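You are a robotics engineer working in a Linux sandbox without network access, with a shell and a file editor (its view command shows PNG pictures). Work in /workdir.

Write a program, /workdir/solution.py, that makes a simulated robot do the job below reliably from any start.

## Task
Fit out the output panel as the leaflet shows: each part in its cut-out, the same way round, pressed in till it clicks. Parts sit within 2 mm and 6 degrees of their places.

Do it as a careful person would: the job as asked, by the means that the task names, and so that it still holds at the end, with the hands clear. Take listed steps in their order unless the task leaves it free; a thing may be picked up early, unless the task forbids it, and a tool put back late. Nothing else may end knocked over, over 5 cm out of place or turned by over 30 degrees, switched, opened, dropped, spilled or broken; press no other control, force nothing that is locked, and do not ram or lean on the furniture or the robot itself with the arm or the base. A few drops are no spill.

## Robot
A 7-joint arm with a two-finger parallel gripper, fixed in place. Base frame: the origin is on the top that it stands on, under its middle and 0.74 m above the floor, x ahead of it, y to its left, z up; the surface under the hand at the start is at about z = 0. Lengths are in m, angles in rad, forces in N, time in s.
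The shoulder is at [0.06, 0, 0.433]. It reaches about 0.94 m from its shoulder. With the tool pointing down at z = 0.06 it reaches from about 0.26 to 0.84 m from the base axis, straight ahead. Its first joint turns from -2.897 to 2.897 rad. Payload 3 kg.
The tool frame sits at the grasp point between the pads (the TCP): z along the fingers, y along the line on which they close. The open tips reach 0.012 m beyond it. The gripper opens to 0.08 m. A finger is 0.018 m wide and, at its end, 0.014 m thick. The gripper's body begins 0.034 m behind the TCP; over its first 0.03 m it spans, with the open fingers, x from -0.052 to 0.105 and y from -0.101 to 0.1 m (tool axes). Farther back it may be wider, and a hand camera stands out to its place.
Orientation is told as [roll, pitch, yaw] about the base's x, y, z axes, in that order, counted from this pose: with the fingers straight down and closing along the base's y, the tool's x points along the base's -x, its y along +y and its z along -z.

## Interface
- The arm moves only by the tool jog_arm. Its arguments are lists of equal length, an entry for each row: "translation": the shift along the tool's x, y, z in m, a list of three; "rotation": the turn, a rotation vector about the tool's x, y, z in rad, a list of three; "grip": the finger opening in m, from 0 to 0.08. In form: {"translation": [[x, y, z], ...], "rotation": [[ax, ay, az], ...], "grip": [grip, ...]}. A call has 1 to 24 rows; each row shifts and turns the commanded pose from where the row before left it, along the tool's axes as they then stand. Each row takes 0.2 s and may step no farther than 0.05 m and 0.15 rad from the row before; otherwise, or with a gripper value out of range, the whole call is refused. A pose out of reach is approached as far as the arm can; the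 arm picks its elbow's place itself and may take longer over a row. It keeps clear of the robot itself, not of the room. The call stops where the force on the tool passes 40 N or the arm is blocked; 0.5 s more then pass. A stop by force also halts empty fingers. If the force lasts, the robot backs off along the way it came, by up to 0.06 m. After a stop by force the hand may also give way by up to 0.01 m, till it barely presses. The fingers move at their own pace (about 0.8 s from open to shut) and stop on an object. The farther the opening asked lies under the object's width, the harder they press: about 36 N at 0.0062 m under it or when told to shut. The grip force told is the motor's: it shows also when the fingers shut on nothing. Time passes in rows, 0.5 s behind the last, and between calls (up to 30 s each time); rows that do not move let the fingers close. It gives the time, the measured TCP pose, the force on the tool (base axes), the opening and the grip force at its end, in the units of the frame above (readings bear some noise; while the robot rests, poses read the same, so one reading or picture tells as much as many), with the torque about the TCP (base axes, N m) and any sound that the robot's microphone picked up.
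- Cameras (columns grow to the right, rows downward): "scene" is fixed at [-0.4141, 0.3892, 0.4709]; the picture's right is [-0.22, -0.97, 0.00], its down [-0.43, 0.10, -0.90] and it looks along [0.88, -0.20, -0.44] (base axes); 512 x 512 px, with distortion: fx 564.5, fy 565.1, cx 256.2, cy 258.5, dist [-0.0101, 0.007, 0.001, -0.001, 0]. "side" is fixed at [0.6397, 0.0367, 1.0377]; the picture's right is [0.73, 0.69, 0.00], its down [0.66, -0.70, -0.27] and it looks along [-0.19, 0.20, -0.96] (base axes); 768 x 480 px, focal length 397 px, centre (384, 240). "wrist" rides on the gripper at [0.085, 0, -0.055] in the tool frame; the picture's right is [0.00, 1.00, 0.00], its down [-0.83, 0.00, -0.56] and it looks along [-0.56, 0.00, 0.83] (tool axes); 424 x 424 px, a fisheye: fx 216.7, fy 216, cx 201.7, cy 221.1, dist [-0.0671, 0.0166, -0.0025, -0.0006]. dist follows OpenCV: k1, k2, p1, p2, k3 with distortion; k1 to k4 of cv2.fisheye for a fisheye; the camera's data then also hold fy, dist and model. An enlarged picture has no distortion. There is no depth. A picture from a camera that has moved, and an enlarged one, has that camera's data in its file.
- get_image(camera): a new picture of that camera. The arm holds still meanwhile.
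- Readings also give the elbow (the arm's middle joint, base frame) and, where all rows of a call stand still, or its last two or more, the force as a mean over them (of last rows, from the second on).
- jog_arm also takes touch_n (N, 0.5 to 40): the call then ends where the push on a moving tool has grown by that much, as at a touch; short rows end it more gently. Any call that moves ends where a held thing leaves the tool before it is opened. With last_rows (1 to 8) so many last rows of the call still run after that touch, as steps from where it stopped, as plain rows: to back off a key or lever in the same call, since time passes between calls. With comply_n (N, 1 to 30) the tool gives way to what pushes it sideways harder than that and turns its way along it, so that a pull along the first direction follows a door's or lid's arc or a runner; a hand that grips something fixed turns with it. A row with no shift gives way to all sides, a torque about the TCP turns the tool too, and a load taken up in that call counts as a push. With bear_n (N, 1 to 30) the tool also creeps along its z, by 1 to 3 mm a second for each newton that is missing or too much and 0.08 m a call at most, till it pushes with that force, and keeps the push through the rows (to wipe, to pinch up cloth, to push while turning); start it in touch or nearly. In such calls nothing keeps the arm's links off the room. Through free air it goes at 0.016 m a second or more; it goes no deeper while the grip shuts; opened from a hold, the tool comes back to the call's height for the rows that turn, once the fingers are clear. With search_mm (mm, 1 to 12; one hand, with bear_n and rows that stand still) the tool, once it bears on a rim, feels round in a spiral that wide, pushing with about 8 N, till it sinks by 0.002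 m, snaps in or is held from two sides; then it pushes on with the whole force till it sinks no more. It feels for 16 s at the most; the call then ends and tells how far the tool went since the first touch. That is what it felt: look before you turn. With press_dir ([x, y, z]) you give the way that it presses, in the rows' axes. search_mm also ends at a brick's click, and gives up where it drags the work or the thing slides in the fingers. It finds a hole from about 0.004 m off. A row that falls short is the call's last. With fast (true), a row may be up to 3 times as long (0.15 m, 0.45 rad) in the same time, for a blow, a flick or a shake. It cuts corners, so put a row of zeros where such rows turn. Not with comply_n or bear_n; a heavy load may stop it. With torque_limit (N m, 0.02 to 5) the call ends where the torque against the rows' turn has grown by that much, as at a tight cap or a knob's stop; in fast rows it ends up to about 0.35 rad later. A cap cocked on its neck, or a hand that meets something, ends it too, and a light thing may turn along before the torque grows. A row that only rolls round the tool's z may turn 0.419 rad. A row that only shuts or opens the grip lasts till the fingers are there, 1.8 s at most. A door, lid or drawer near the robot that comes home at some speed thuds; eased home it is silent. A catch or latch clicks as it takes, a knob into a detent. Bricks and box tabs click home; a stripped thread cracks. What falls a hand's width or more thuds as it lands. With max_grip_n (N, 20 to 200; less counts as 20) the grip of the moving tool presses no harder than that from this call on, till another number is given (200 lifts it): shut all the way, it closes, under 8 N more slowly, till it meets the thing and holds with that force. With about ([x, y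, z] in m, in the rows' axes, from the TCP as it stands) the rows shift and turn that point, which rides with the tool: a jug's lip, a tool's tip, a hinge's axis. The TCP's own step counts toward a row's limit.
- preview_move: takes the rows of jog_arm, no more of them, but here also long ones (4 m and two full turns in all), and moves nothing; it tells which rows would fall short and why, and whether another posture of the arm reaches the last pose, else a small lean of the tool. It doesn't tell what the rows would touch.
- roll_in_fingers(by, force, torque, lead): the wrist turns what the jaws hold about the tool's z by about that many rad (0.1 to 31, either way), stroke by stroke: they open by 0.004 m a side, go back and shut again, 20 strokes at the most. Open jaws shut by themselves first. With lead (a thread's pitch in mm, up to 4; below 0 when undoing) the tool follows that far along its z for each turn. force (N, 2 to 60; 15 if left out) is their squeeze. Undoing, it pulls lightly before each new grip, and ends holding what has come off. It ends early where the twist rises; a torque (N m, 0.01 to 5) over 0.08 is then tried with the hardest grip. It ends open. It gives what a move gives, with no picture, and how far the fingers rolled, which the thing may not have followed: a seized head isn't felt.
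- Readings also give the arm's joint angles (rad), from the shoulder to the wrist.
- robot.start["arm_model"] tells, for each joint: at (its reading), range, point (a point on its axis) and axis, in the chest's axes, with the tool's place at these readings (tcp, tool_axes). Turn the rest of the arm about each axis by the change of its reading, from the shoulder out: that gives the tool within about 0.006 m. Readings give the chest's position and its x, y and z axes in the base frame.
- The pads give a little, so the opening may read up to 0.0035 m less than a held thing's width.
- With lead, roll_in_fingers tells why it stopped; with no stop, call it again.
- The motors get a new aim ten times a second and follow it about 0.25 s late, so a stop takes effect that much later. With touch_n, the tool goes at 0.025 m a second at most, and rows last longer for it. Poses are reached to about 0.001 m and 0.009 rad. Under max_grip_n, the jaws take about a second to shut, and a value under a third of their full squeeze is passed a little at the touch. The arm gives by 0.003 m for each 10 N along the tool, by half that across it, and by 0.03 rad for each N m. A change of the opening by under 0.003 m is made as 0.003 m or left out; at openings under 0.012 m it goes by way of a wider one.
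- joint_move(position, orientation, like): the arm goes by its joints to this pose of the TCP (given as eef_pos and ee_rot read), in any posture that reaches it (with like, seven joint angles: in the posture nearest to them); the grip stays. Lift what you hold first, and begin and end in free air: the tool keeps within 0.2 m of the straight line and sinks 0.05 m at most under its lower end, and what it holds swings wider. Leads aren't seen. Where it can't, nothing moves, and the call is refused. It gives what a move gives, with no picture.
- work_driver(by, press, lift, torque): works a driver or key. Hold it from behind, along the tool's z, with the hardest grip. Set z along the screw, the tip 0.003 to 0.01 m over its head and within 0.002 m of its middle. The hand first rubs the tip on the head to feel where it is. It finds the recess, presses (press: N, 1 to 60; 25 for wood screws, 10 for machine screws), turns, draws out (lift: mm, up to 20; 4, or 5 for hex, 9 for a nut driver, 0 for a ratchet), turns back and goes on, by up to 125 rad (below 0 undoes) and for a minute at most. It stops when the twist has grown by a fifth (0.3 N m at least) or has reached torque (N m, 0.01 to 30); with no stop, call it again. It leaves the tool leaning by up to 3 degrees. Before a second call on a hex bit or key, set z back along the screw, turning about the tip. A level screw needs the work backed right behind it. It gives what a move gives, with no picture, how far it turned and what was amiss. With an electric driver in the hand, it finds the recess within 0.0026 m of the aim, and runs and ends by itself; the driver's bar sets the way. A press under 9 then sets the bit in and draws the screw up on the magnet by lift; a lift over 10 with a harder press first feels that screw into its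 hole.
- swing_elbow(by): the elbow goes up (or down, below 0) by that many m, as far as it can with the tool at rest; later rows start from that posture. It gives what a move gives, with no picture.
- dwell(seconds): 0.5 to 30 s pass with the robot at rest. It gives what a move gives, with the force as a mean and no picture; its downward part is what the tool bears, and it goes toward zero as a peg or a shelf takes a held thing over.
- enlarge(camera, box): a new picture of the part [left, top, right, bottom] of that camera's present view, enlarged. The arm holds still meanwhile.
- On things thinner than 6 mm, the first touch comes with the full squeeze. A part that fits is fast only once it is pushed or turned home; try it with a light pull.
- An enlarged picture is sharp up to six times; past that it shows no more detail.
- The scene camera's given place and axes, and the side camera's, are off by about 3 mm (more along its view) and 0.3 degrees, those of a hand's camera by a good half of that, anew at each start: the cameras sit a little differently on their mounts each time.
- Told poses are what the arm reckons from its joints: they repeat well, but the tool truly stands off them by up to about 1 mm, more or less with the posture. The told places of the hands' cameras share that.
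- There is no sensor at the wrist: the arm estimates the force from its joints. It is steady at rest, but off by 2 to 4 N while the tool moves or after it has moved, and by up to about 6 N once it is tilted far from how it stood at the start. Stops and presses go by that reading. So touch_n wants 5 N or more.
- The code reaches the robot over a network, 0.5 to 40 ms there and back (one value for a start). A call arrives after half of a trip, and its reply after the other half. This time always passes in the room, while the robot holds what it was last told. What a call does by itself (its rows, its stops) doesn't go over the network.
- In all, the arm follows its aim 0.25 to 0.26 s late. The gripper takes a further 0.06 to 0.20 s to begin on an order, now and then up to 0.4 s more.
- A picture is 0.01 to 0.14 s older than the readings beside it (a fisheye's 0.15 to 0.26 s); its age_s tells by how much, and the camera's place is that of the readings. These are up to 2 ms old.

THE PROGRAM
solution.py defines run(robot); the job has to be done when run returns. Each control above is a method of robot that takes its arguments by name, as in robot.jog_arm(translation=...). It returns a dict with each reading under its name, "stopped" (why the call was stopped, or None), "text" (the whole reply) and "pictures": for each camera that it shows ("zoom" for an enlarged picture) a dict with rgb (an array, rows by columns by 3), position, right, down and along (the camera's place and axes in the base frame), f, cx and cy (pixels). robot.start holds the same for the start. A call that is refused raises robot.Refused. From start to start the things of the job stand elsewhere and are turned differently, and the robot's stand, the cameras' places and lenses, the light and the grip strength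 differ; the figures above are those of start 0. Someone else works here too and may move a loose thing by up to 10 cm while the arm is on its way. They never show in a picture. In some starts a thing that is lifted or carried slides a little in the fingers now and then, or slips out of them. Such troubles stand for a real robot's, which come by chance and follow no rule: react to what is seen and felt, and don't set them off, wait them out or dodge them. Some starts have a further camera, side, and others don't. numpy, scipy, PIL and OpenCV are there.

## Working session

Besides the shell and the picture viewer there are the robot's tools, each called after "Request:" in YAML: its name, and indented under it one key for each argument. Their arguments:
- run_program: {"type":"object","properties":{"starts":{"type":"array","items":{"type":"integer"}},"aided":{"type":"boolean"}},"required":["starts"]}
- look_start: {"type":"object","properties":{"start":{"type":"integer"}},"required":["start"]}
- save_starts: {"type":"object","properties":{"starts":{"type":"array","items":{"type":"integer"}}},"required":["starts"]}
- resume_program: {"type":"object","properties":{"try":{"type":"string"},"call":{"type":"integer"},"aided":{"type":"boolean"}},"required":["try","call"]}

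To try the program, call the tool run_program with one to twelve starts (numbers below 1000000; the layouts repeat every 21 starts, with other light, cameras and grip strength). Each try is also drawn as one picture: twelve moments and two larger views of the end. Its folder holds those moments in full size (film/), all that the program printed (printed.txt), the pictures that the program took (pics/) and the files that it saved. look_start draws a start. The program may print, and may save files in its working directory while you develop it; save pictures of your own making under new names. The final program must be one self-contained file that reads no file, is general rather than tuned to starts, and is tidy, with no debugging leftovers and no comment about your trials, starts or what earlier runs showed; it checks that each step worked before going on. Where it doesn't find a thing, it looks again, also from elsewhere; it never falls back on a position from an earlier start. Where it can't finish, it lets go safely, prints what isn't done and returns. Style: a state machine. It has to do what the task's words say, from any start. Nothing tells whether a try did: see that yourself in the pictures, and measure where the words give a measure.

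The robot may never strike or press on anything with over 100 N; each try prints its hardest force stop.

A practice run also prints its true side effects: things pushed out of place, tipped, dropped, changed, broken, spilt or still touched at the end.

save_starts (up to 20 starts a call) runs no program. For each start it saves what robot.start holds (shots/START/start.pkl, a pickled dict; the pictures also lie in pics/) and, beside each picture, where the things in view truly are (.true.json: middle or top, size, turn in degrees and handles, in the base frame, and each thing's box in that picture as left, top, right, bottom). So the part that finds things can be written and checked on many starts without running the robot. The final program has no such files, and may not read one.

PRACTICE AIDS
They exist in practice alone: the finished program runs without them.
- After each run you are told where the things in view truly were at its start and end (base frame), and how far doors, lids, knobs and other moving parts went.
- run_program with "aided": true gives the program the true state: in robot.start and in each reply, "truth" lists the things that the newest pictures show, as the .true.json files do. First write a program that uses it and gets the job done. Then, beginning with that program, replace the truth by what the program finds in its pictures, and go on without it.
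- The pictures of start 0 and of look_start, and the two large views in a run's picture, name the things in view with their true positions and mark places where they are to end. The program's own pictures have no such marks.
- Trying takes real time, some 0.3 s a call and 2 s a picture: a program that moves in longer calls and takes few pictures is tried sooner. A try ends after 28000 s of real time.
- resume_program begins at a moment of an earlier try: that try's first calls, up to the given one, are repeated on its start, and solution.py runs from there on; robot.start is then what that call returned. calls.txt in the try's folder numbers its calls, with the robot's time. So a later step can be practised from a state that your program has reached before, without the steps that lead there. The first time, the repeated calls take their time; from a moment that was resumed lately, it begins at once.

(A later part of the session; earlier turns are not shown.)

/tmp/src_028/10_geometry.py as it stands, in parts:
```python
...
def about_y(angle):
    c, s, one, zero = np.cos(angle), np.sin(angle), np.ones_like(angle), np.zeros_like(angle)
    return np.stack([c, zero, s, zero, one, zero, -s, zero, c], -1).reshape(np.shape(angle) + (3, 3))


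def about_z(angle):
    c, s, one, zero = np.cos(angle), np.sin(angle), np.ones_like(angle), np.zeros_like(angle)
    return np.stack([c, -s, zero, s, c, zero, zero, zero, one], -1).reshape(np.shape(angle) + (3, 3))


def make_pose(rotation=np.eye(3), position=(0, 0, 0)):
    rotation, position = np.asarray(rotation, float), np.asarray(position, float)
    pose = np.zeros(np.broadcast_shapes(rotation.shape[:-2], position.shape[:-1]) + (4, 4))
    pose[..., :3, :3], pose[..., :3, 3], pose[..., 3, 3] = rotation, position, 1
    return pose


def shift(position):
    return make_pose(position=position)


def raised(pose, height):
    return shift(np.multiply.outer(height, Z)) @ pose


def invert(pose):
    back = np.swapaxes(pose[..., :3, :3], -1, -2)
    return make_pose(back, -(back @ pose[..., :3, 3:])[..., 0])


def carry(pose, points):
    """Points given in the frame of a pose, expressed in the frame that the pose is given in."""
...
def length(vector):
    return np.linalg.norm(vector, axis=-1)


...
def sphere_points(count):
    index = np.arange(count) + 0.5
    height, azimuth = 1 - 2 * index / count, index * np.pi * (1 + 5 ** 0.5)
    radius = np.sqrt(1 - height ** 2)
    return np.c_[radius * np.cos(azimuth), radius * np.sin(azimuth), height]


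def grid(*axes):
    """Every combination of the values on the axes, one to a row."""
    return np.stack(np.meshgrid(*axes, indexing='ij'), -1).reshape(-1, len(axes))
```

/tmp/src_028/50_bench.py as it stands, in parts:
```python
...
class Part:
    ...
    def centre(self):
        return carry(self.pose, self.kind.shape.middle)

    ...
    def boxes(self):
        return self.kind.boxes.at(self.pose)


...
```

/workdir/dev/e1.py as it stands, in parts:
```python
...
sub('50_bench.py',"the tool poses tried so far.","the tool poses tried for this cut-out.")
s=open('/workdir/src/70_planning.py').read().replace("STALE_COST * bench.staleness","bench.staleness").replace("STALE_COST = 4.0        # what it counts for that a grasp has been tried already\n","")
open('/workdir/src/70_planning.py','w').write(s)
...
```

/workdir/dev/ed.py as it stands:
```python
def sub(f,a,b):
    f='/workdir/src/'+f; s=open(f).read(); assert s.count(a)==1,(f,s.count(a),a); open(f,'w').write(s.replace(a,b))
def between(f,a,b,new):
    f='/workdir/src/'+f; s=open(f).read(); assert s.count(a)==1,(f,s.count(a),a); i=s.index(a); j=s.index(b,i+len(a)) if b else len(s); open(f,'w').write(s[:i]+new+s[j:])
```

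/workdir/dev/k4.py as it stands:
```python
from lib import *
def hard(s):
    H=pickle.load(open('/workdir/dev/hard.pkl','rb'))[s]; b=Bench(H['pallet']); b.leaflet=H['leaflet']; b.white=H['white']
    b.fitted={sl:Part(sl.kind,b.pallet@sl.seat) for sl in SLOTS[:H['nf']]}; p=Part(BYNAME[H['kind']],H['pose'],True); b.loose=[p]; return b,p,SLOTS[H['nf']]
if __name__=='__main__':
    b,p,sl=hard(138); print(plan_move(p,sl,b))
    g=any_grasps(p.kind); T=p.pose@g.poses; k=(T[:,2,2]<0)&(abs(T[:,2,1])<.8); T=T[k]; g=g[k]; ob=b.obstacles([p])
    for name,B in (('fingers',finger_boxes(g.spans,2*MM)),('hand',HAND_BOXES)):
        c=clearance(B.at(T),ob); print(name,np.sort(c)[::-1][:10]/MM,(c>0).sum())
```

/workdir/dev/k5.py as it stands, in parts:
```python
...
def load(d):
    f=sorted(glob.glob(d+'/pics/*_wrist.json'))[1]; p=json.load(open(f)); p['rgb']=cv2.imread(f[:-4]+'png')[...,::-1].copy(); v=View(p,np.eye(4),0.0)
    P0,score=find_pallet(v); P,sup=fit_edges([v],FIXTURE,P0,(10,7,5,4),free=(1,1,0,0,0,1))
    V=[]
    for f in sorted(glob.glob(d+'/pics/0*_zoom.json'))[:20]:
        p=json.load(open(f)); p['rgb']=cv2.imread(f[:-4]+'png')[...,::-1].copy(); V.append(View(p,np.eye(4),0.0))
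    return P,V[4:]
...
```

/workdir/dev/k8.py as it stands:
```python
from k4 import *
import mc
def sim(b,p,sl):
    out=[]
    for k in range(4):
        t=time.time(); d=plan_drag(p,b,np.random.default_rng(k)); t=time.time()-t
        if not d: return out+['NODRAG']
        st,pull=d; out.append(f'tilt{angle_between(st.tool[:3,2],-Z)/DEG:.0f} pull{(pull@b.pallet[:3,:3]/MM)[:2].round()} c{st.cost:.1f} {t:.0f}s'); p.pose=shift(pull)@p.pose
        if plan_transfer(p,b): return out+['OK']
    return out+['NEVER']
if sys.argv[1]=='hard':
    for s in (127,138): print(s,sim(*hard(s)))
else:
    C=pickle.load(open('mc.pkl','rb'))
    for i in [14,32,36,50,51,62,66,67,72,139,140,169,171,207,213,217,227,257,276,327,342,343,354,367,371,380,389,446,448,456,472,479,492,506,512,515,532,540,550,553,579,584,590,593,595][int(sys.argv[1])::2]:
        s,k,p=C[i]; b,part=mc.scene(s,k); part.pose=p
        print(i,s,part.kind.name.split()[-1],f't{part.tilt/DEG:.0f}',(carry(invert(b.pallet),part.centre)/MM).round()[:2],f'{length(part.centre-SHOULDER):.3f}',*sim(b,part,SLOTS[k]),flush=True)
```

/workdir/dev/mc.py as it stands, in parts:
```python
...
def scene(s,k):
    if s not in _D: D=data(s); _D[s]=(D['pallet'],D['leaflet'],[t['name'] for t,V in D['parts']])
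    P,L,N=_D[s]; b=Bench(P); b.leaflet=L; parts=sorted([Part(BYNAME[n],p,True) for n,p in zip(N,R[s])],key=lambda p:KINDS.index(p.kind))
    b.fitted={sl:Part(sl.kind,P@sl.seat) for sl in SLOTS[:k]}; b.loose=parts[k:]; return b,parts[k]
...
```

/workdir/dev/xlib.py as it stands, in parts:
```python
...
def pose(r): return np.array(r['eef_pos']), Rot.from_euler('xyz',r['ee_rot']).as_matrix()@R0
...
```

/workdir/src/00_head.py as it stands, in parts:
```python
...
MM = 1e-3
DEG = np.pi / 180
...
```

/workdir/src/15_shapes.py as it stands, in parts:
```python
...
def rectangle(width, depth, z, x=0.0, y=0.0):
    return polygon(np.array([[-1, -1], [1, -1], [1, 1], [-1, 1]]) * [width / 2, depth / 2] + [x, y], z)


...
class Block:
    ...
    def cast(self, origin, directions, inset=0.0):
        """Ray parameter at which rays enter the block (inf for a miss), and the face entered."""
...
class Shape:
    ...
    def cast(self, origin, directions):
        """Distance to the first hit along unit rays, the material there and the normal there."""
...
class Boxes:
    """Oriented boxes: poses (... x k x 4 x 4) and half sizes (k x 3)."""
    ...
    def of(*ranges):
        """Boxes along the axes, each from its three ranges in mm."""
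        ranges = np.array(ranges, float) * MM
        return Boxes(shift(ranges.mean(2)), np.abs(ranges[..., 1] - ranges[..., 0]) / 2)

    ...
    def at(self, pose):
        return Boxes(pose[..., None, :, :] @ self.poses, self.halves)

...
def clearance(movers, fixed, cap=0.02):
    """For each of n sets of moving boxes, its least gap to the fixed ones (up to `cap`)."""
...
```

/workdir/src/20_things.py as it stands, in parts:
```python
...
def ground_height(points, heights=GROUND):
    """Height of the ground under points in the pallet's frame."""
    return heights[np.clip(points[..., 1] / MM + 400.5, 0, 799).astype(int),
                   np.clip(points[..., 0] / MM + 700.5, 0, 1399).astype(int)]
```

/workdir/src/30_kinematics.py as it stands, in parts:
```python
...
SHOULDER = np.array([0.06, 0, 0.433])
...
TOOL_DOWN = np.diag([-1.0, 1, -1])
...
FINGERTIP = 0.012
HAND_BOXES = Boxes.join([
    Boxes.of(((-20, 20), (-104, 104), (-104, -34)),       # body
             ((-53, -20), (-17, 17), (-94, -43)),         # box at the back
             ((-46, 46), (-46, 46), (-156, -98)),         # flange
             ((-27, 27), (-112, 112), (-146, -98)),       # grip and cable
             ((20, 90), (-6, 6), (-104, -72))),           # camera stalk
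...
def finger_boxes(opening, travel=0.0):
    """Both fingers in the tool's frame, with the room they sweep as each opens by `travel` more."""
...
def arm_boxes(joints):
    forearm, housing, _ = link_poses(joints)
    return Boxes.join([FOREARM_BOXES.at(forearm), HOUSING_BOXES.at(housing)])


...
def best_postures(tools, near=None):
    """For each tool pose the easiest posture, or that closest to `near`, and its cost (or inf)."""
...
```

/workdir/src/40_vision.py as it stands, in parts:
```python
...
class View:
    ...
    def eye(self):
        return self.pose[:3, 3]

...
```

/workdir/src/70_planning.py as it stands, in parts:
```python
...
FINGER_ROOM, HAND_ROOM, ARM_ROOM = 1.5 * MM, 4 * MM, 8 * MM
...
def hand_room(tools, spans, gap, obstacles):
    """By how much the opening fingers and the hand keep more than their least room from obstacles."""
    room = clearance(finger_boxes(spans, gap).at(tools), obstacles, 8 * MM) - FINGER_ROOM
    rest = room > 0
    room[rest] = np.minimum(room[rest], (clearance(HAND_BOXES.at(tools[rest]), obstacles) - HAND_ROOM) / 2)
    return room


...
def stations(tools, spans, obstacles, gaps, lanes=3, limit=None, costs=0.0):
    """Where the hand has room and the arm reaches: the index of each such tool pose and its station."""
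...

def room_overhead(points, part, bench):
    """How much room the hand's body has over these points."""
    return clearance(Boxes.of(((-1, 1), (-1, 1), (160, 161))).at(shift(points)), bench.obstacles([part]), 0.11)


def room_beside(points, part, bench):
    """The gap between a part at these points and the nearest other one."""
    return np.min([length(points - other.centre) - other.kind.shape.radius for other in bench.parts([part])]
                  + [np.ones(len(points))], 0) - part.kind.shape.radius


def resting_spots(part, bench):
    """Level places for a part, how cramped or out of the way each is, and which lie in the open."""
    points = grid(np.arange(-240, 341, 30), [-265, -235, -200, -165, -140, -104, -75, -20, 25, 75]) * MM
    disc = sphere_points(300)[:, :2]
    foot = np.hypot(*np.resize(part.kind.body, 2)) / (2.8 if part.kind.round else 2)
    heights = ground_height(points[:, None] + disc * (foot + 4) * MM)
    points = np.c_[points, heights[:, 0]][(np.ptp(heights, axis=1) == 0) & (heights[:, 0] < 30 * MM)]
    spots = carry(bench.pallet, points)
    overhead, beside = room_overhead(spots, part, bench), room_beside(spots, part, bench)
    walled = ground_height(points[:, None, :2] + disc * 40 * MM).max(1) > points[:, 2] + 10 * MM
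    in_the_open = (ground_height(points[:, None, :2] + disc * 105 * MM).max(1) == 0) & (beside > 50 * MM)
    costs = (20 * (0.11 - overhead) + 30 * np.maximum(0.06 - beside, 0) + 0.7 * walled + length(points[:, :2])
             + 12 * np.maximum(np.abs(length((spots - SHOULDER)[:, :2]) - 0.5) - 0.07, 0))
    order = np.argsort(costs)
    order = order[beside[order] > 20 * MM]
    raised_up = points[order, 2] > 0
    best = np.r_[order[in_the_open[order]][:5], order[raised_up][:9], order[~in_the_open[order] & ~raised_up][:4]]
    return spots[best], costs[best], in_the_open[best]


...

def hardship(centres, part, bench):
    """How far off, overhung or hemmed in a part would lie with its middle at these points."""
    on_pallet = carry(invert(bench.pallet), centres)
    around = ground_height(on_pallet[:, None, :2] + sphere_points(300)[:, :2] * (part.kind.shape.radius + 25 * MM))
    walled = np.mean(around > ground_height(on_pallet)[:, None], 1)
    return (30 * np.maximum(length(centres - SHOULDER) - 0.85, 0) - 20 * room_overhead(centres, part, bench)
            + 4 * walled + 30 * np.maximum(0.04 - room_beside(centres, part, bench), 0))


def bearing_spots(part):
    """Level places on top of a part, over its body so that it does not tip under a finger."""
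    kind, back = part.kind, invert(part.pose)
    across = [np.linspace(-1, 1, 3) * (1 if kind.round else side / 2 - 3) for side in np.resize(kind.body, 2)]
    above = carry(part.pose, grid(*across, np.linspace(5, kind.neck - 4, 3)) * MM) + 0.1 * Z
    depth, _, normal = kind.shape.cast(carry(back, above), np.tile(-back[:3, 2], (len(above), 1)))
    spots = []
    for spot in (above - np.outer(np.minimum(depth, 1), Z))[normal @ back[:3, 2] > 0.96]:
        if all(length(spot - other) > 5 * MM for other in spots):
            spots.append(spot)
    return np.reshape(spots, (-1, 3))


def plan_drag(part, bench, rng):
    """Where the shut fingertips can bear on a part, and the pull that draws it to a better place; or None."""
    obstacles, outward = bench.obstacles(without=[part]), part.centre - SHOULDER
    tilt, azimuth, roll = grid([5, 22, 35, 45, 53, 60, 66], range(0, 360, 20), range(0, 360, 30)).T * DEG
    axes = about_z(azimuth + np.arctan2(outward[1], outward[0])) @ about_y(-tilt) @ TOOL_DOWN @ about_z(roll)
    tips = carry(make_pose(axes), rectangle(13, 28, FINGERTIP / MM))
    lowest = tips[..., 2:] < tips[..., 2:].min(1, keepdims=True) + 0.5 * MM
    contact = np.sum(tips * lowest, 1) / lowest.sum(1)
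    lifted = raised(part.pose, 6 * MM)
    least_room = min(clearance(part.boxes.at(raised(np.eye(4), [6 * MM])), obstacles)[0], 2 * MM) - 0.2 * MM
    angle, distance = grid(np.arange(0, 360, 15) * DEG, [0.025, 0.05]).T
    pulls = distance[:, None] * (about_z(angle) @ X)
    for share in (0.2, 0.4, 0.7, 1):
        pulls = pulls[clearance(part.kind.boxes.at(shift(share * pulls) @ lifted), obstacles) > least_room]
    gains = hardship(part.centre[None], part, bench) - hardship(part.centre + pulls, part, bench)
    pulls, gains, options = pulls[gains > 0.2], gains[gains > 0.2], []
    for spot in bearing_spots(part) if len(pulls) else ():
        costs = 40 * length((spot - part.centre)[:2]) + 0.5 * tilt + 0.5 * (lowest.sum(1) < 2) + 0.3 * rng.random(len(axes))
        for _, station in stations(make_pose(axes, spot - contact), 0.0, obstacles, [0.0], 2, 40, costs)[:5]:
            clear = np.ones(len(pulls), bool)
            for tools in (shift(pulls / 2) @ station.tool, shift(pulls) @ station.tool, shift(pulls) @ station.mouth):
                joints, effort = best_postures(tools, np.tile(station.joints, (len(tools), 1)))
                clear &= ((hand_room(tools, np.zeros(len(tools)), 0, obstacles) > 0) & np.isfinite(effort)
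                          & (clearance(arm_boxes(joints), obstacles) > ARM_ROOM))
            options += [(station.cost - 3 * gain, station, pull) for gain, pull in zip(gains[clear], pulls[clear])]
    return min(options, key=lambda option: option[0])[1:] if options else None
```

```bash
cd /workdir/dev; export OMP_NUM_THREADS=1 OPENBLAS_NUM_THREADS=1; python - <<'E'
from ed import *
sub('70_planning.py',"""        costs = 40 * length((spot - part.centre)[:2]) + 0.5 * tilt + 0.5 * (lowest.sum(1) < 2) + 0.3 * rng.random(len(axes))
""","""        costs = stance_costs + 40 * length((spot - part.centre)[:2])
""")
sub('70_planning.py',"""    lifted = raised(part.pose, 6 * MM)
    least_room = min(clearance(part.boxes.at(raised(np.eye(4), [6 * MM])), obstacles)[0], 2 * MM) - 0.2 * MM
""","""    stance_costs = 0.5 * tilt + 0.5 * (lowest.sum((1, 2)) < 2) + 0.3 * rng.random(len(axes))
    lifted = raised(part.pose, 6 * MM)
    least_room = min(clearance(part.kind.boxes.at(lifted[None]), obstacles)[0], 2 * MM) - 0.2 * MM
""")
E
time python k8.py hard
```

```text
127 ['NODRAG']
138 ['NODRAG']
real	0m0.693s
user	0m0.612s
sys	0m0.080s
```

```bash
cd /workdir/dev; export OMP_NUM_THREADS=1 OPENBLAS_NUM_THREADS=1; cat > k9.py <<'E'
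from k4 import *
for s in (127,138):
    bench,part,sl=hard(s)
    obstacles, outward = bench.obstacles(without=[part]), part.centre - SHOULDER
    print(s,part.kind.name,part.tilt/DEG,part.centre,carry(invert(bench.pallet),part.centre)/MM, part.pose[:3,2])
    lifted = raised(part.pose, 6 * MM)
    least_room = min(clearance(part.kind.boxes.at(lifted[None]), obstacles)[0], 2 * MM) - 0.2 * MM
    angle, distance = grid(np.arange(0, 360, 15) * DEG, [0.025, 0.05]).T
    pulls = distance[:, None] * (about_z(angle) @ X)
    print('least',least_room)
    for share in (0.2, 0.4, 0.7, 1):
        pulls = pulls[clearance(part.kind.boxes.at(shift(share * pulls) @ lifted), obstacles) > least_room]
    gains = hardship(part.centre[None], part, bench) - hardship(part.centre + pulls, part, bench)
    print(np.c_[pulls[:,:2]/MM,gains].round(2)[gains>0])
    sp=bearing_spots(part); print('spots',(sp-part.centre)/MM)
    tilt, azimuth, roll = grid([5, 22, 35, 45, 53, 60, 66,72,78], range(0, 360, 20), range(0, 360, 30)).T * DEG
    axes = about_z(azimuth + np.arctan2(outward[1], outward[0])) @ about_y(-tilt) @ TOOL_DOWN @ about_z(roll)
    tips = carry(make_pose(axes), rectangle(13, 28, FINGERTIP / MM))
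    lowest = tips[..., 2:] < tips[..., 2:].min(1, keepdims=True) + 0.5 * MM
    contact = np.sum(tips * lowest, 1) / lowest.sum(1)
    for spot in sp:
        T=make_pose(axes,spot-contact)
        room=hand_room(T,np.zeros(len(T)),0,obstacles); j,e=best_postures(T); arm=clearance(arm_boxes(j),obstacles)
        print([(int(t/DEG+.5),int((room[tilt==t]>0).sum()),int(np.isfinite(e[tilt==t]).sum()),int(((room>0)&np.isfinite(e)&(arm>ARM_ROOM))[tilt==t].sum())) for t in np.unique(tilt)])
E
python k9.py
```

```text
127 pilot lamp 85.36016717806064 [0.842 0.325 0.008] [338.214 136.237   8.363] [-0.983 -0.164  0.081]
least 0.0018
[[ 12.5   21.65   0.06]
 [  6.47  24.15   0.2 ]
 [  0.    25.     0.33]
 [  0.    50.     0.1 ]
 [ -6.47  24.15   0.45]
 [-12.94  48.3    0.44]
 [-12.5   21.65   0.5 ]
 [-25.    43.3    0.79]
 [-17.68  17.68   0.49]
 [-35.36  35.36   1.08]
 [-21.65  12.5    0.45]
 [-43.3   25.     1.33]
 [-24.15   6.47   0.3 ]
 [-48.3   12.94   1.06]
 [-25.     0.     0.19]
 [-50.     0.     0.64]]
spots [[11.601  2.508  5.516]
 [ 4.228  1.28   6.123]
 [-3.146  0.052  6.73 ]]
[(5, 206, 0, 0), (22, 200, 0, 0), (35, 81, 0, 0), (45, 28, 0, 0), (53, 9, 0, 0), (60, 0, 0, 0), (66, 0, 0, 0), (72, 0, 0, 0), (78, 0, 0, 0)]
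[(5, 202, 0, 0), (22, 193, 0, 0), (35, 74, 0, 0), (45, 27, 0, 0), (53, 8, 0, 0), (60, 0, 0, 0), (66, 0, 4, 0), (72, 0, 18, 0), (78, 0, 21, 0)]
[(5, 216, 0, 0), (22, 187, 0, 0), (35, 115, 14, 3), (45, 24, 38, 0), (53, 7, 15, 0), (60, 0, 21, 0), (66, 0, 26, 0), (72, 0, 22, 0), (78, 0, 22, 0)]
138 mains outlet 0.2594385682523135 [0.106 0.135 0.013] [-248.079 -155.324   13.916] [0.004 0.001 1.   ]
least 0.0018
[[ 50.     0.     0.1 ]
 [-24.15  -6.47   0.07]
 [-21.65 -12.5    0.15]
 [-17.68 -17.68   0.25]
 [-12.5  -21.65   0.26]
 [ -6.47 -24.15   0.29]
 [ -0.   -25.     0.31]
 [  6.47 -24.15   0.29]
 [ 12.5  -21.65   0.26]
 [ 17.68 -17.68   0.25]
 [ 35.36 -35.36   0.17]
 [ 21.65 -12.5    0.15]
 [ 43.3  -25.     0.42]
 [ 24.15  -6.47   0.07]
 [ 48.3  -12.94   0.27]]
spots [[-22.742   7.906  14.095]
 [ -7.434  15.3    14.02 ]
 [  7.873  22.694  13.946]
 [-15.348  -7.402  14.075]
 [ -0.04   -0.008  14.   ]
 [ 15.267   7.387  13.926]
 [ -7.953 -22.709  14.055]
 [  7.354 -15.315  13.98 ]
 [ 22.662  -7.921  13.906]]
[(5, 0, 216, 0), (22, 0, 168, 0), (35, 0, 216, 0), (45, 0, 216, 0), (53, 0, 216, 0), (60, 0, 216, 0), (66, 0, 216, 0), (72, 0, 216, 0), (78, 0, 216, 0)]
[(5, 0, 216, 0), (22, 0, 178, 0), (35, 0, 214, 0), (45, 0, 216, 0), (53, 0, 216, 0), (60, 0, 216, 0), (66, 0, 216, 0), (72, 0, 216, 0), (78, 0, 216, 0)]
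[(5, 0, 216, 0), (22, 0, 180, 0), (35, 0, 206, 0), (45, 0, 216, 0), (53, 0, 216, 0), (60, 0, 216, 0), (66, 0, 216, 0), (72, 0, 216, 0), (78, 0, 216, 0)]
[(5, 0, 216, 0), (22, 0, 170, 0), (35, 0, 215, 0), (45, 0, 216, 0), (53, 0, 216, 0), (60, 0, 216, 0), (66, 0, 216, 0), (72, 0, 216, 0), (78, 0, 216, 0)]
[(5, 0, 216, 0), (22, 0, 179, 0), (35, 0, 215, 0), (45, 0, 216, 0), (53, 0, 216, 0), (60, 0, 216, 0), (66, 0, 216, 0), (72, 0, 216, 0), (78, 0, 216, 0)]
[(5, 0, 216, 0), (22, 0, 178, 0), (35, 0, 215, 0), (45, 0, 216, 0), (53, 0, 216, 0), (60, 0, 216, 0), (66, 0, 216, 0), (72, 0, 216, 0), (78, 0, 216, 0)]
[(5, 0, 205, 0), (22, 0, 164, 0), (35, 0, 215, 0), (45, 0, 216, 0), (53, 0, 216, 0), (60, 0, 216, 0), (66, 0, 216, 0), (72, 0, 216, 0), (78, 0, 216, 0)]
[(5, 0, 216, 0), (22, 0, 170, 0), (35, 0, 215, 0), (45, 0, 216, 0), (53, 0, 216, 0), (60, 0, 216, 0), (66, 0, 216, 0), (72, 0, 216, 0), (78, 0, 216, 0)]
[(5, 0, 216, 0), (22, 0, 167, 0), (35, 0, 215, 0), (45, 0, 216, 0), (53, 0, 216, 0), (60, 0, 216, 0), (66, 0, 216, 0), (72, 0, 216, 0), (78, 0, 216, 0)]
```

```bash
cd /workdir; ls -d runs/*_start{1,22,43,64,85,106,127} 2>/dev/null; for d in runs/*_start{85,106,127}; do echo $d; ls $d; tail -n 3 $d/printed.txt; done; cat dev/mc.py
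```

```text
runs/010_start1
runs/015_start43
runs/022_start85
runs/023_start106
runs/029_start127
runs/022_start85
calls.txt
film
film.png
log.txt
pics
printed.txt
rec.pkl
solution.py
Cannot go on: the hand cannot get at the pilot lamp
Not fitted: pilot lamp, reset breaker
outF0 outT30 outF0 metF1 modT83 modF0 swiF0 lamT85 WITHDRAW LOSE@inspect LET_GO real=699
runs/023_start106
calls.txt
film
film.png
log.txt
pics
printed.txt
rec.pkl
solution.py
Fitted: reset breaker
All parts are fitted.
outF0 outT30 outF0 metF1 modT84 modF0 swiF0 lamT86 lamT86 lamF1 breT54 breF1 real=687
runs/029_start127
calls.txt
film
film.png
pics
printed.txt
solution.py
Fitted: rocker switch
Cannot go on: the hand cannot get at the pilot lamp
Not fitted: pilot lamp, reset breaker
"""Monte Carlo of moved parts: python mc.py make N | python mc.py plan a b"""
from lib import *
R=pickle.load(open('poses.pkl','rb'))
LIE={'mains outlet':82,'volt meter':83,'charging module':83.5,'rocker switch':85,'pilot lamp':85.5,'reset breaker':84}
_D={}
def scene(s,k):
    if s not in _D: D=data(s); _D[s]=(D['pallet'],D['leaflet'],[t['name'] for t,V in D['parts']])
    P,L,N=_D[s]; b=Bench(P); b.leaflet=L; parts=sorted([Part(BYNAME[n],p,True) for n,p in zip(N,R[s])],key=lambda p:KINDS.index(p.kind))
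    b.fitted={sl:Part(sl.kind,P@sl.seat) for sl in SLOTS[:k]}; b.loose=parts[k:]; return b,parts[k]
def rest(kind,up,yaw,xy,b):
    t=angle_between(up,Z)/DEG
    if t<40: up=Z
    elif t>150: up=-Z if kind is not ROCKER else up
    else:
        h=unit(up*(1-Z))
        if not kind.round: h=np.round(h*0.71/np.abs(h).max())
        a=LIE[kind.name]*DEG; up=np.sin(a)*unit(h)+np.cos(a)*Z
    p=shift([*xy,0])@make_pose(about_z(yaw))@standing(kind,up[None])[0]
    g=ground_height(carry(invert(b.pallet)@p,kind.shape.corners))
    if np.ptp(g)>0 or g[0]>0.03: return None
    return raised(p,float(g[0]))
if __name__=='__main__':
  if sys.argv[1]=='make':
    rng=np.random.default_rng(1); C=[]
    while len(C)<int(sys.argv[2]):
        s=int(rng.choice(list(R))); k=int(rng.integers(7)); b,part=scene(s,k)
        for _ in range(30):
            a=rng.uniform(0,7); xy=part.centre[:2]+rng.uniform(.06,.1)*np.array([np.cos(a),np.sin(a)])
            p=rest(part.kind,part.pose[2,:3],rng.uniform(0,7),xy,b)
            if p is None or abs(carry(invert(b.pallet),p[:3,3])[1])>.36: continue
            if clearance(part.kind.boxes.at(raised(p,.003)[None]),b.obstacles([part]))[0]>0.001: C.append((s,k,p)); break
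    pickle.dump(C,open('mc.pkl','wb'))
  else:
    C=pickle.load(open('mc.pkl','rb')); bad=[]
    for i in range(int(sys.argv[2]),int(sys.argv[3])):
        s,k,p=C[i]; b,part=scene(s,k); part.pose=p; t=time.time(); m=plan_move(part,SLOTS[k],b)
        if not m:
            b.loose=[part]; m2=plan_move(part,SLOTS[k],b)
            print(i,s,part.kind.name.split()[-1],f't{part.tilt/DEG:.0f}','base',(part.centre/MM).round(),'pal',(carry(invert(b.pallet),part.centre)/MM).round()[:2],f'reach {length(part.centre-SHOULDER):.3f}','neighbour' if m2 else '',f'{time.time()-t:.0f}s',flush=True)
```

```bash
cd /workdir; grep -n "lamp" runs/022_start85/log.txt | tail -n 14 | cut -c1-220; echo; grep -n "lamp" runs/023_start106/log.txt | sed -n 1,14p | cut -c1-200
```

```text
1214:== inspect real=632 #602 lamp(282.9,158.6,6.9 t84)
1225:     found 3 views ['lamp(283.1,158.2,7.1 t85)'] left [] 0.3s
1226:== plan real=641 #612 lamp(283.1,158.2,7.1 t85)
1227:== reach real=642 #612 lamp(283.1,158.2,7.1 t85)
1244:== withdraw real=651 #621 lamp(283.1,158.2,7.1 t85)
1248:== inspect real=652 #623 lamp(283.1,158.2,7.1 t85)
1277:== choose real=672 #648 lamp(283.1,158.2,7.1 t85)
1278:== search real=672 #648 lamp(283.1,158.2,7.1 t85)
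1297:     found 12 views ['lamp(342.9,132.5,6.2 t85)'] left [] 1.4s
1298:== choose real=684 #666 lamp(283.1,158.2,7.1 t85)
1299:== inspect real=684 #666 lamp(342.9,132.5,6.2 t85)
1309:     found 3 views ['lamp(343.0,132.2,7.4 t86)'] left [] 0.3s
1310:== plan real=692 #675 lamp(343.0,132.2,7.4 t86)
1311:== let_go real=696 #675 lamp(343.0,132.2,7.4 t86)

89:     found 12 views ['module(131.8,-158.6,10.1 t84)', 'meter(246.6,-118.0,27.2 t1)', 'breaker(328.7,-131.6,17.0 t54)', 'lamp(282.8,157.7,7.3 t87)', 'switch(205.3,144.5,16.2 t2)'] left [] 9.0s
770:== inspect real=447 #416 lamp(282.8,157.7,7.3 t87)
782:     found 3 views ['lamp(283.2,157.7,7.8 t86)'] left [] 0.3s
783:== plan real=456 #427 lamp(283.2,157.7,7.8 t86)
784:== reach real=458 #427 lamp(283.2,157.7,7.8 t86)
802:== grip real=467 #436 lamp(283.3,157.9,8.0 t86)
806:== carry_over real=471 #438 lamp(283.3,157.9,8.0 t86)
814:== set_down real=478 #443 lamp(2.0,-231.0,65.7 t86)
822:== inspect real=484 #447 lamp(0.3,-234.7,5.8 t86)
832:     found 3 views ['lamp(-0.1,-234.6,7.5 t86)'] left [] 0.3s
833:== plan real=492 #456 lamp(-0.1,-234.6,7.5 t86)
834:== reach real=493 #456 lamp(-0.1,-234.6,7.5 t86)
851:== grip real=499 #464 lamp(0.4,-234.6,7.3 t86)
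855:== carry_over real=503 #466 lamp(0.4,-234.6,7.3 t86)
```

```bash
cd /workdir; grep -h TRAIL runs/0{18,22,23,28}_*/log.txt | cut -c1-260
```

```text
TRAIL outT39 slid(-0,4,1|1.0) outF0 outT82 outF0 metT83 metF1 modT90 modF0 swiF0 lamT85 slid(-2,3,15|0.9) lamF0 lamF4 slid(-2,0,11|0.7) slid(-2,-1,15|0.8) slid(-1,-1,8|0.9) lamT8 LOSE@inspect LET_GO real=1693 calls=1694 fitted=5
TRAIL outF0 outF0 metF1 modT180 modT84 modF0 swiT171 swiT85 swiF0 lamT86 lamT86 slid(-3,2,0|0.9) slid(3,-2,3|1.0) lamF2 breT85 slid(-1,-2,23|0.8) breF0 real=680 calls=573 fitted=7
TRAIL outF0 outT24 outF0 metT32 metF1 modT180 modT84 modF1 swiT85 swiF0 lamT47 slid(-2,1,2|0.8) lamF2 breT84 breF1 real=694 calls=575 fitted=7
TRAIL outF0 outT82 outF0 metF0 modT83 modT83 modF0 swiF0 lamT86 slid(-3,1,7|1.0) lamF1 breT84 slid(-1,1,8|0.9) breT84 breF2 real=675 calls=555 fitted=7
TRAIL outF0 outT26 LOSE@inspect outF0 metF1 modT48 modF1 swiT85 swiT85 swiF0 lamT85 slid(0,0,11|0.7) lamF1 breT85 WITHDRAW breT84 LOSE@carry_over breT84 breF0 real=699 calls=607 fitted=7
TRAIL outF0 outT82 outF0 metT26 metF0 modT84 modF0 swiT133 swiT85 swiF0 lamT86 lamF1 breT84 breF1 real=689 calls=566 fitted=7
TRAIL outF0 outF0 metF1 modT83 modF1 swiT85 swiT85 swiF1 lamT86 slid(-1,1,15|0.9) lamF2 breT82 slid(0,0,8|0.9) breT84 breF1 real=637 calls=531 fitted=7
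TRAIL outT0 outF0 outF0 metT32 metF1 modT83 modF0 swiT85 swiT85 swiF0 lamT86 lamT85 lamF3 breT85 slid(0,-1,17|0.9) breF1 real=728 calls=599 fitted=7
TRAIL outT0 outF0 outF0 metF1 modT84 slid(-2,1,11|0.9) modF0 swiT85 LOSE@carry_over swiT85 swiF0 lamT80 lamF2 breT85 slid(-0,-0,16|0.9) breT84 breF2 real=652 calls=574 fitted=7
TRAIL outF0 outT25 slid(0,0,7|1.0) outF0 metF1 modT94 modT83 modF0 swiT170 swiT85 swiF0 lamT50 lamF1 breT85 slid(-2,2,6|0.9) breT84 breF1 real=684 calls=584 fitted=7
TRAIL outT0 outF0 outF0 metF1 modT48 modF1 swiT65 WITHDRAW swiT82 swiT85 swiF0 lamT86 lamT85 lamF3 breT83 breF2 real=700 calls=573 fitted=7
TRAIL outF0 outF1 metT32 metF0 modT180 modT180 modT84 modF0 swiF0 lamT86 slid(1,-1,34|0.5) lamT85 slid(-1,1,7|1.0) lamF1 breT84 breT84 breF1 real=719 calls=589 fitted=7
TRAIL outF0 outT0 outF0 metF0 modT82 modF0 swiT86 swiF1 lamT85 lamF1 breT54 breF1 real=935 calls=886 fitted=7
TRAIL outT40 outF0 outT82 outF0 metT82 metF1 modT89 modF0 swiF0 lamT85 slid(-2,1,29|0.9) lamF2 breT54 breF1 real=1013 calls=927 fitted=7
TRAIL outF0 outT30 outF0 metF1 modT83 modF0 swiF0 lamT85 WITHDRAW LOSE@inspect LET_GO real=699 calls=676 fitted=5
TRAIL outF0 outF0 metF1 modT180 modT84 modF0 swiT171 swiT85 swiF0 lamT85 lamT86 lamF4 breT85 slid(-3,-0,20|0.8) breF1 real=1057 calls=940 fitted=7
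TRAIL outF0 outT24 LOSE@carry_over outT180 outF0 metT32 slid(-1,-1,9|0.4) LOSE@carry_over metT83 metF1 modT179 modT84 modF0 swiT85 swiF0 lamT49 lamF2 breT83 slid(-5,5,4|1.0) breF1 real=1121 calls=1053 fitted=7
TRAIL outF0 outF0 metT83 metT83 metF0 modT83 modF0 swiF0 lamT85 lamT85 lamF1 breT84 breF0 real=1005 calls=922 fitted=7
TRAIL outF0 outT82 slid(1,8,3|0.4) LOSE@carry_over outT82 outF0 metF1 modT83 LOSE@set_down modT84 modF0 swiF0 slid(-0,3,0|0.9) lamT86 lamF2 breT84 slid(-1,2,7|0.8) breT84 LOSE@carry_over breT84 LOSE@carry_over breT84 slid(-3,1,4|0.9) breF0 real=1128 calls=1057
TRAIL outF0 outF0 metF1 modT83 slid(-2,1,0|0.9) modF0 swiT84 slid(-3,1,6|0.9) swiF0 lamT86 lamT86 lamF2 breT84 breT84 slid(-5,3,5|1.0) breF1 slid(-0,3,4|0.9) real=978 calls=902 fitted=7
TRAIL outF0 outT26 LOSE@set_down outT82 outF0 metF1 slid(0,2,0|0.8) modT49 modF0 swiT85 slid(3,1,6|0.9) swiT85 swiF1 slid(-0,3,1|0.8) lamT85 slid(-4,2,14|1.0) lamF1 breT84 WITHDRAW breT85 WITHDRAW breT84 slid(-1,1,14|0.9) slid(-0,0,10|0.8) breT84 breF0 real=11
TRAIL outF0 outT82 LOSE@inspect outT82 outF0 metT26 slid(-1,0,7|0.9) metF0 modT84 modF0 swiT132 swiT85 swiF0 lamT86 lamF0 breT84 breF1 real=1069 calls=1009 fitted=7
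TRAIL outF0 outF0 metF1 modT84 modF0 swiT85 swiT85 swiF1 lamT86 slid(-4,1,0|0.8) lamT85 lamF0 breT82 slid(-1,1,8|0.9) breT84 breF0 real=1025 calls=938 fitted=7
TRAIL outT0 outF0 outF0 metT31 metF1 modT84 modF1 swiT85 swiT85 swiF0 lamT86 lamT85 lamF3 breT84 slid(0,-0,17|0.9) breF0 real=1059 calls=986 fitted=7
TRAIL outF0 outF0 outF0 outF0 outF0 outF0 outF0 outF0 outF0 outF0 outF0 outF0 outF0 outF0 LET_GO real=308 calls=490 fitted=0
TRAIL outF0 outF0 metT83 metF1 modT180 modT84 modF0 swiT39 swiF0 swiT12 swiF0 lamT87 slid(-0,0,8|1.0) lamF1 breT127 breT84 breF0 real=880 calls=791 fitted=7
TRAIL outF0 outF0 metT32 metF0 modT180 slid(2,4,2|0.9) modT180 modT84 modF0 swiF1 lamT84 WITHDRAW lamT130 lamT86 slid(-1,0,8|0.8) lamF1 breT84 breT85 slid(-5,3,0|0.9) breF1 real=879 calls=748 fitted=7
TRAIL outT0 outF0 outF0 metT83 metT83 metF1 modT81 modF1 swiF1 lamT86 slid(0,-0,15|0.9) lamT85 lamF2 breT84 slid(-2,2,2|0.9) breT84 breF1 real=777 calls=704 fitted=7
TRAIL outF0 outT0 outF0 metF1 modT81 slid(-2,4,3|0.9) modF0 swiT85 swiF0 slid(-0,2,1|0.8) lamT85 slid(0,-0,19|0.8) lamF1 breT54 slid(-2,1,3|0.9) breF1 real=652 calls=609 fitted=7
TRAIL outT39 outF0 outT82 outF0 metT82 metT83 metF1 modT90 modF0 swiF0 lamT85 slid(-3,3,15|1.0) lamF2 breT54 breF1 real=773 calls=673 fitted=7
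TRAIL outF0 outT30 outF0 metF1 modT84 modF0 swiF0 lamT86 lamT86 lamF1 breT54 breF1 real=687 calls=630 fitted=7
TRAIL outT0 outF0 outF0 metF1 modT84 slid(0,-1,15|0.8) modF0 swiT85 swiF0 lamT80 slid(-3,1,8|0.9) slid(3,-2,3|0.9) lamF1 breT85 breT84 breF2 real=713 calls=637 fitted=7
TRAIL outF0 outT25 outF0 metF1 modT94 modT83 modF0 swiT170 swiT85 LOSE@inspect swiT84 swiF0 lamT50 lamF2 breT84 slid(1,-4,2|0.2) LOSE@carry_over breT84 breF0 real=850 calls=771 fitted=7
TRAIL outF0 slid(1,5,1|1.0) outT0 outF0 metF1 modT48 modF1 slid(-0,2,1|0.9) swiT65 WITHDRAW swiT82 swiT85 swiF0 lamT85 lamT85 lamF0 breT84 slid(-4,3,2|0.9) breF2 real=736 calls=674 fitted=7
TRAIL outF0 outT82 slid(2,-1,11|0.8) outF0 metF1 modT90 modF3 swiF0 lamT86 lamT86 lamF2 breT84 breF1 real=704 calls=632 fitted=7
TRAIL outF0 outT82 slid(0,-0,11|0.7) outF0 metF1 modT180 modT84 slid(-1,4,2|1.0) modF0 swiT85 slid(-2,3,4|0.8) swiF0 lamT85 slid(0,-0,12|1.0) lamF1 breT85 slid(-3,1,21|0.9) breT84 breF1 real=741 calls=671 fitted=7
TRAIL outF0 outF0 metF2 modT179 LOSE@inspect modT180 modT84 modF0 swiT170 LOSE@carry_over swiT171 swiT85 swiF0 lamT86 lamT86 lamF1 breT85 slid(-2,-1,27|0.7) breT84 breF1 real=810 calls=861 fitted=7
TRAIL outF0 LOSE@carry_over outT24 outF0 outT163 outT82 outF0 metT33 metF0 modT180 modT84 modF0 swiT85 swiF0 lamT49 lamF1 breT83 breF1 real=782 calls=859 fitted=7
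TRAIL outF0 outF0 metT83 metT83 metF0 modT84 modF0 swiF1 lamT86 lamT85 lamF1 breT83 breF0 real=639 calls=701 fitted=7
TRAIL outF0 outT82 LOSE@carry_over outT82 outF0 metF1 modT83 modT83 LOSE@carry_over modT180 modT84 modF0 swiF0 lamT86 lamF1 breT85 breT84 breF2 real=769 calls=829 fitted=7
TRAIL outF0 outF0 metF1 modT84 modF0 swiT84 slid(-1,0,8|0.8) swiF1 lamT86 lamT85 lamF1 breT84 breT85 breF1 real=661 calls=700 fitted=7
TRAIL outF0 outT26 outF0 metF1 modT49 LOSE@inspect modT83 modF1 swiT85 swiT85 swiF0 lamT84 slid(-0,-0,11|0.7) slid(-3,2,5|1.0) lamF1 breT84 WITHDRAW breT84 WITHDRAW breT84 breT84 breF2 real=757 calls=820 fitted=7
TRAIL outF0 outT82 outF0 metT26 slid(0,-0,8|0.7) metF1 LOSE@carry_over metT82 metF1 modT83 modF0 swiT132 swiT85 slid(1,4,4|0.8) swiF1 lamT85 lamF1 breT82 breF1 real=777 calls=806 fitted=7
TRAIL outF0 outF0 metF1 modT84 modF0 swiT86 swiT85 swiF0 lamT86 slid(-2,0,15|1.0) lamF0 breT82 slid(-0,0,9|0.9) breT84 breF1 real=647 calls=703 fitted=7
TRAIL outF0 outF0 metT31 metF1 modT83 modF0 swiT85 swiT85 swiF1 lamT86 lamT86 lamF1 breT85 slid(0,-0,15|0.9) breF0 real=696 calls=734 fitted=7
TRAIL outF0 outT25 outF0 metF1 modT94 modT83 modF0 swiT171 swiT85 swiF1 lamT50 slid(-4,1,8|0.9) lamF0 breT84 breT84 breF2 real=708 calls=752 fitted=7
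TRAIL outT0 outF0 outF0 metF0 modT180 modT84 modF0 swiF0 lamT85 slid(-3,2,4|0.8) lamF0 breT85 slid(1,-0,16|0.9) breF0 real=619 calls=666 fitted=7
TRAIL outF0 outF4 metT82 metF1 modT180 modT84 modF0 swiT39 swiF0 lamT86 slid(-0,0,9|1.0) lamF1 breT128 breT83 breF1 real=661 calls=719 fitted=7
```

```bash
cd /workdir/dev; export OMP_NUM_THREADS=1 OPENBLAS_NUM_THREADS=1; sed -n 1226,1247p ../runs/022_start85/log.txt | cut -c1-230; python - <<'E'
from k4 import *
import mc
b,p,sl=hard(127); print('pallet',b.pallet.round(3)); print('axis now (pallet)',(p.pose[:3,2]@b.pallet[:3,:3]).round(2))
for s in mc.R:
    if s%21==1:
        b,p=mc.scene(s,5); print(s,p.kind.name,(carry(invert(b.pallet),p.centre)/MM).round(),(p.pose[:3,2]@b.pallet[:3,:3]).round(2))
f=open('../runs/022_start85/rec.pkl','rb'); L=[]
while True:
    try: r=pickle.load(f)
    except EOFError: break
    if r['tag']=='plan': L.append(r)
for r in L[-2:]:
    P=r['bench']['pallet']; q=invert(P)@r['part'][2]; print(r['n'],r['part'][1],(q[:3,3]/MM).round(),q[:3,2].round(2))
E
```

```text
== plan real=641 #612 lamp(283.1,158.2,7.1 t85)
== reach real=642 #612 lamp(283.1,158.2,7.1 t85)
     move T85 w=34 open=47 at=[-7.  9. 17.] tw=16 tilt 24->25 lean 85 to [   2. -218.    7.] cost 9.4+24.1 lane=[ 0. -0.  1.]
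  #613 jog_arm t=645.0 real=642+1.2 {'n': 1, 'g': 0.0475} [0.783, 0.3494, 0.1118] F=[-0.4, -0.4, 0.3] op=0.0471 {'mean force': [-0.37, -0.38, 0.24]}
  #614 joint_move t=646.1 real=643+0.6 {} [0.7831, 0.3499, 0.2125] F=[0.0, 0.0, 0.5] op=0.0471 dq=0.04 q=[0.45, 1.0, 0.04, 1.13, -0.27, 0.84, -2.24] 
  #615 joint_move t=652.2 real=644+3.1 {} [0.7864, 0.3444, 0.078] F=[0.2, 2.9, 0.3] op=0.0471 dq=0.01 q=[0.51, 1.3, -0.19, 0.96, 0.78, 0.75, 1.73] 
  #616 dwell t=653.2 real=647+0.5 {'seconds': 0.5} [0.7865, 0.3445, 0.0781] F=[0.2, 2.9, 0.3] op=0.0471 {'mean force': [0.22, 2.94, 0.28]}
  #617 enlarge t=None real=647+0.4 {'camera': 'wrist', 'box': [163, 214, 236, 289]} None F=None op=None {'5.36 times; it has an f, cx and cy of its own': ''}
     fit part n=1 free=110000 d=[ 0.03  0.03  0.01  0.    0.   -0.  ] sup=0.90
     still_there True 394/445
  #618 jog_arm t=654.0 real=648+0.6 {'n': 1, 'g': 0.0475} [0.787, 0.3441, 0.0633] F=[1.4, 3.1, 2.2] op=0.0471 
        line ok=True err=[ 0.63 -0.33  0.51 -0.13  0.13 -0.06]
  #619 jog_arm t=656.5 real=649+1.4 {'touch_n': 10, 'n': 10, 'g': 0.0475} [0.786, 0.3445, 0.0177] F=[1.5, 3.0, 1.2] op=0.0471 
        line ok=True err=[-0.37  0.07 -0.09 -0.13  0.13 -0.06]
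  #620 dwell t=657.6 real=650+0.5 {'seconds': 0.5} [0.7859, 0.3445, 0.0177] F=[1.5, 2.9, 1.1] op=0.0471 {'mean force': [1.47, 2.94, 1.05]}
  #621 enlarge t=None real=651+0.4 {'camera': 'wrist', 'box': [148, 231, 252, 341]} None F=None op=None {'3.21 times; it has an f, cx and cy of its own': ''}
     fit part n=1 free=110000 d=[-0.63 -0.77 -0.28 -0.   -0.    0.  ] sup=0.17
     still_there False -441/442
== withdraw real=651 #621 lamp(283.1,158.2,7.1 t85)
  #622 jog_arm t=658.4 real=651+0.5 {'n': 1, 'g': 0.0475} [0.7859, 0.3445, 0.0177] F=[1.5, 2.9, 1.1] op=0.0471 {'mean force': [1.47, 2.93, 1.07]}
  #623 jog_arm t=659.9 real=651+0.9 {'n': 4, 'g': 0.0475} [0.7862, 0.3437, 0.0776] F=[0.9, 2.9, -0.6] op=0.0471 
        line ok=True err=[-0.13 -0.71 -0.19  0.02 -0.01 -0.11]
pallet [[ 1.     0.001  0.001  0.504]
 [-0.001  1.     0.001  0.189]
 [-0.001 -0.001  1.     0.   ]
 [ 0.     0.     0.     1.   ]]
axis now (pallet) [-0.98 -0.17  0.08]
1 pilot lamp [283. 157.   8.] [-0.88  0.46  0.08]
612 pilot lamp [298. 150.   6.] [-0.88  0.47  0.08]
675 pilot lamp [360. 133.   6.] [-1.   -0.07  0.07]
```

```bash
cd /workdir/dev; export OMP_NUM_THREADS=1 OPENBLAS_NUM_THREADS=1; cat > k9.py <<'E'
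from k4 import *
for s in (127,138):
    bench,part,sl=hard(s)
    obstacles, outward = bench.obstacles(without=[part]), part.centre - SHOULDER
    sp=bearing_spots(part)
    tilt, azimuth, roll = grid(np.arange(24,84,4), range(0, 360, 10), range(0, 360, 15)).T * DEG
    axes = about_z(azimuth + np.arctan2(outward[1], outward[0])) @ about_y(-tilt) @ TOOL_DOWN @ about_z(roll)
    tips = carry(make_pose(axes), rectangle(13, 28, FINGERTIP / MM))
    lowest = tips[..., 2:] < tips[..., 2:].min(1, keepdims=True) + 0.5 * MM
    contact = np.sum(tips * lowest, 1) / lowest.sum(1)
    for spot in (sp[2:] if s==127 else sp[[2,5,8]]):
        T=make_pose(axes,spot-contact)
        f=clearance(finger_boxes(np.zeros(len(T))).at(T),obstacles); h=clearance(HAND_BOXES.at(T),obstacles)
        k=np.flatnonzero((f>0)&(h>-3*MM)); 
        if not len(k): print(s,spot,'none',np.sort(np.minimum(f,h))[-3:]/MM); continue
        j,e=best_postures(T[k]); arm=clearance(arm_boxes(j),obstacles); ok=np.isfinite(e)&(arm>0); k=k[ok]; arm=arm[ok]; e=e[ok]
        o=np.argsort(-np.minimum(h[k],arm))[:8]
        print(s,spot.round(3),len(k)); print(np.c_[tilt[k]/DEG,azimuth[k]/DEG,roll[k]/DEG,f[k]/MM,h[k]/MM,arm/MM,e][o].round(1))
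E
python k9.py
```

```text
127 [0.839 0.325 0.015] 66
[[ 32.   10.  195.   14.7  14.   16.4   0.2]
 [ 36.   10.  195.   13.7  12.3  14.4   0.2]
 [ 36.    0.  165.    4.3  11.8  20.    0.2]
 [ 32.   20.  195.   14.1  11.4  20.    0.4]
 [ 32.    0.  180.    2.4  11.2  20.    0.2]
 [ 32.   10.  180.    3.1  10.9  20.    0.3]
 [ 32.  350.  165.    3.9  10.4  20.    0.2]
 [ 36.    0.  150.    7.7  10.2  20.    0.5]]
138 [0.114 0.158 0.027] 1
[[ 72.   80.  165.    6.5  -1.1  20.    0.1]]
138 [0.121 0.142 0.027] 10
[[ 68.  110.  180.   11.3   2.1  20.    0. ]
 [ 72.   90.  165.    7.7   1.4  20.    0.1]
 [ 68.   90.  165.    5.4   1.1  20.    0.1]
 [ 72.   80.  165.    9.    0.7  20.    0.1]
 [ 64.  100.  165.    0.8  -0.3  20.    0.1]
 [ 68.   80.  165.    7.1  -0.5  20.    0.1]
 [ 68.  100.  165.    3.6  -0.6  20.    0.1]
 [ 64.  110.  180.    8.2  -0.8  20.    0.1]]
138 [0.128 0.127 0.027] 24
[[ 64.  100.  165.    4.1   7.   20.    0.1]
 [ 64.  110.  180.   11.5   6.2  20.    0. ]
 [ 68.  100.  165.    6.4   6.1  20.    0.1]
 [ 68.   90.  165.    8.3   6.1  20.    0.1]
 [ 60.  100.  165.    1.7   3.9  20.    0.1]
 [ 64.   90.  165.    6.4   3.1  20.    0.1]
 [ 60.  110.  180.    8.7   3.1  20.    0.1]
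 [ 68.  110.  180.   14.1   2.1  20.    0. ]]
```

```bash
cd /workdir/dev; export OMP_NUM_THREADS=1 OPENBLAS_NUM_THREADS=1; python - <<'E'
from ed import *
between('70_planning.py','def hardship(',None,'''def hardship(centres, part, bench):
    """How far off, overhung or hemmed in a part would lie with its middle at these points."""
    on_pallet = carry(invert(bench.pallet), centres)
    around = ground_height(on_pallet[:, None, :2] + sphere_points(300)[:, :2] * (part.kind.shape.radius + 25 * MM))
    walled = np.mean(around > ground_height(on_pallet)[:, None], 1)
    return (30 * np.maximum(length(centres - SHOULDER) - 0.85, 0) - 20 * room_overhead(centres, 60, part, bench)
            + 4 * walled + 30 * np.maximum(0.04 - room_beside(centres, part, bench), 0))


def useful_pulls(part, bench):
    """Shifts along the ground that are free for a part and leave it better off, and by how much."""
    obstacles, lifted = bench.obstacles(without=[part]), raised(part.pose, 6 * MM)
    least_room = min(clearance(part.kind.boxes.at(lifted[None]), obstacles)[0], 2 * MM) - 0.2 * MM
    angle, distance = grid(np.arange(0, 360, 15) * DEG, [0.025, 0.05]).T
    pulls = distance[:, None] * (about_z(angle) @ X)
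    for share in (0.2, 0.4, 0.7, 1):
        pulls = pulls[clearance(part.kind.boxes.at(shift(share * pulls) @ lifted), obstacles) > least_room]
    gains = hardship(part.centre[None], part, bench) - hardship(part.centre + pulls, part, bench)
    return pulls[gains > 0.2], gains[gains > 0.2]


def bearing_spots(part):
    """Level places on top of a part, over its body so that it does not tip under a finger."""
    kind, back = part.kind, invert(part.pose)
    across = [np.linspace(-1, 1, 3) * (1 if kind.round else side / 2 - 3) for side in np.resize(kind.body, 2)]
    above = carry(part.pose, grid(*across, np.linspace(5, kind.neck - 4, 3)) * MM) + 0.1 * Z
    depth, _, normal = kind.shape.cast(carry(back, above), np.tile(-back[:3, 2], (len(above), 1)))
    spots = []
    for spot in (above - np.outer(np.minimum(depth, 1), Z))[normal @ back[:3, 2] > 0.96]:
        if all(length(spot - other) > 5 * MM for other in spots):
            spots.append(spot)
    return np.reshape(spots, (-1, 3))


def plan_drag(part, bench, rng):
    """Where the shut fingertips can bear on a part, and the pull that draws it to a better place; or None."""
    obstacles, spots = bench.obstacles(without=[part]), bearing_spots(part)
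    pulls, gains = useful_pulls(part, bench)
    azimuth, roll = grid(range(0, 360, 10), range(0, 360, 15)).T * DEG
    options = []
    for tilt in np.arange(4, 76, 4) * DEG if len(pulls) else ():
        axes = about_z(azimuth) @ about_y(-tilt) @ TOOL_DOWN @ about_z(roll)
        tips = carry(make_pose(axes), rectangle(13, 28, FINGERTIP / MM))
        lowest = tips[..., 2:] < tips[..., 2:].min(1, keepdims=True) + 0.5 * MM
        tools = make_pose(axes, spots[:, None] - np.sum(tips * lowest, 1) / lowest.sum(1))
        costs = 40 * length((spots - part.centre)[:, None, :2]) + 0.5 * (lowest.sum((1, 2)) < 2)
        costs = costs.ravel() + 0.3 * rng.random(costs.size)
        for _, station in stations(tools.reshape(-1, 4, 4), 0.0, obstacles, [0.0], 2, 60, costs)[:12]:
            clear = np.ones(len(pulls), bool)
            for moved in (shift(pulls / 2) @ station.tool, shift(pulls) @ station.tool, shift(pulls) @ station.mouth):
                joints, effort = best_postures(moved, station.joints)
                clear &= ((hand_room(moved, np.zeros(len(moved)), 0, obstacles) > 0) & np.isfinite(effort)
                          & (clearance(arm_boxes(joints), obstacles) > ARM_ROOM))
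            options += [(station.cost - 3 * gain, station, pull) for gain, pull in zip(gains[clear], pulls[clear])]
        if len(options) > 30:
            break
    return min(options, key=lambda option: option[0])[1:] if options else None
''')
sub('70_planning.py','''def room_overhead(points, part, bench):
    """How much room the hand's body has over these points."""
    return clearance(Boxes.of(((-1, 1), (-1, 1), (160, 161))).at(shift(points)), bench.obstacles([part]), 0.11)''','''def room_overhead(points, height, part, bench):
    """How much room there is over these points, from a height in mm up to that of the hand's body."""
    return clearance(Boxes.of(((-1, 1), (-1, 1), (height, 161))).at(shift(points)), bench.obstacles([part]), 0.11)''')
sub('70_planning.py','room_overhead(spots, part, bench)','room_overhead(spots, 160, part, bench)')
E
time python k8.py hard
```

```text
127 ['tilt40 pull[-50.  -0.] c5.0 2s', 'OK']
138 ['tilt64 pull[ 43. -25.] c5.3 1s', 'OK']
real	0m5.255s
user	0m4.470s
sys	0m0.784s
```

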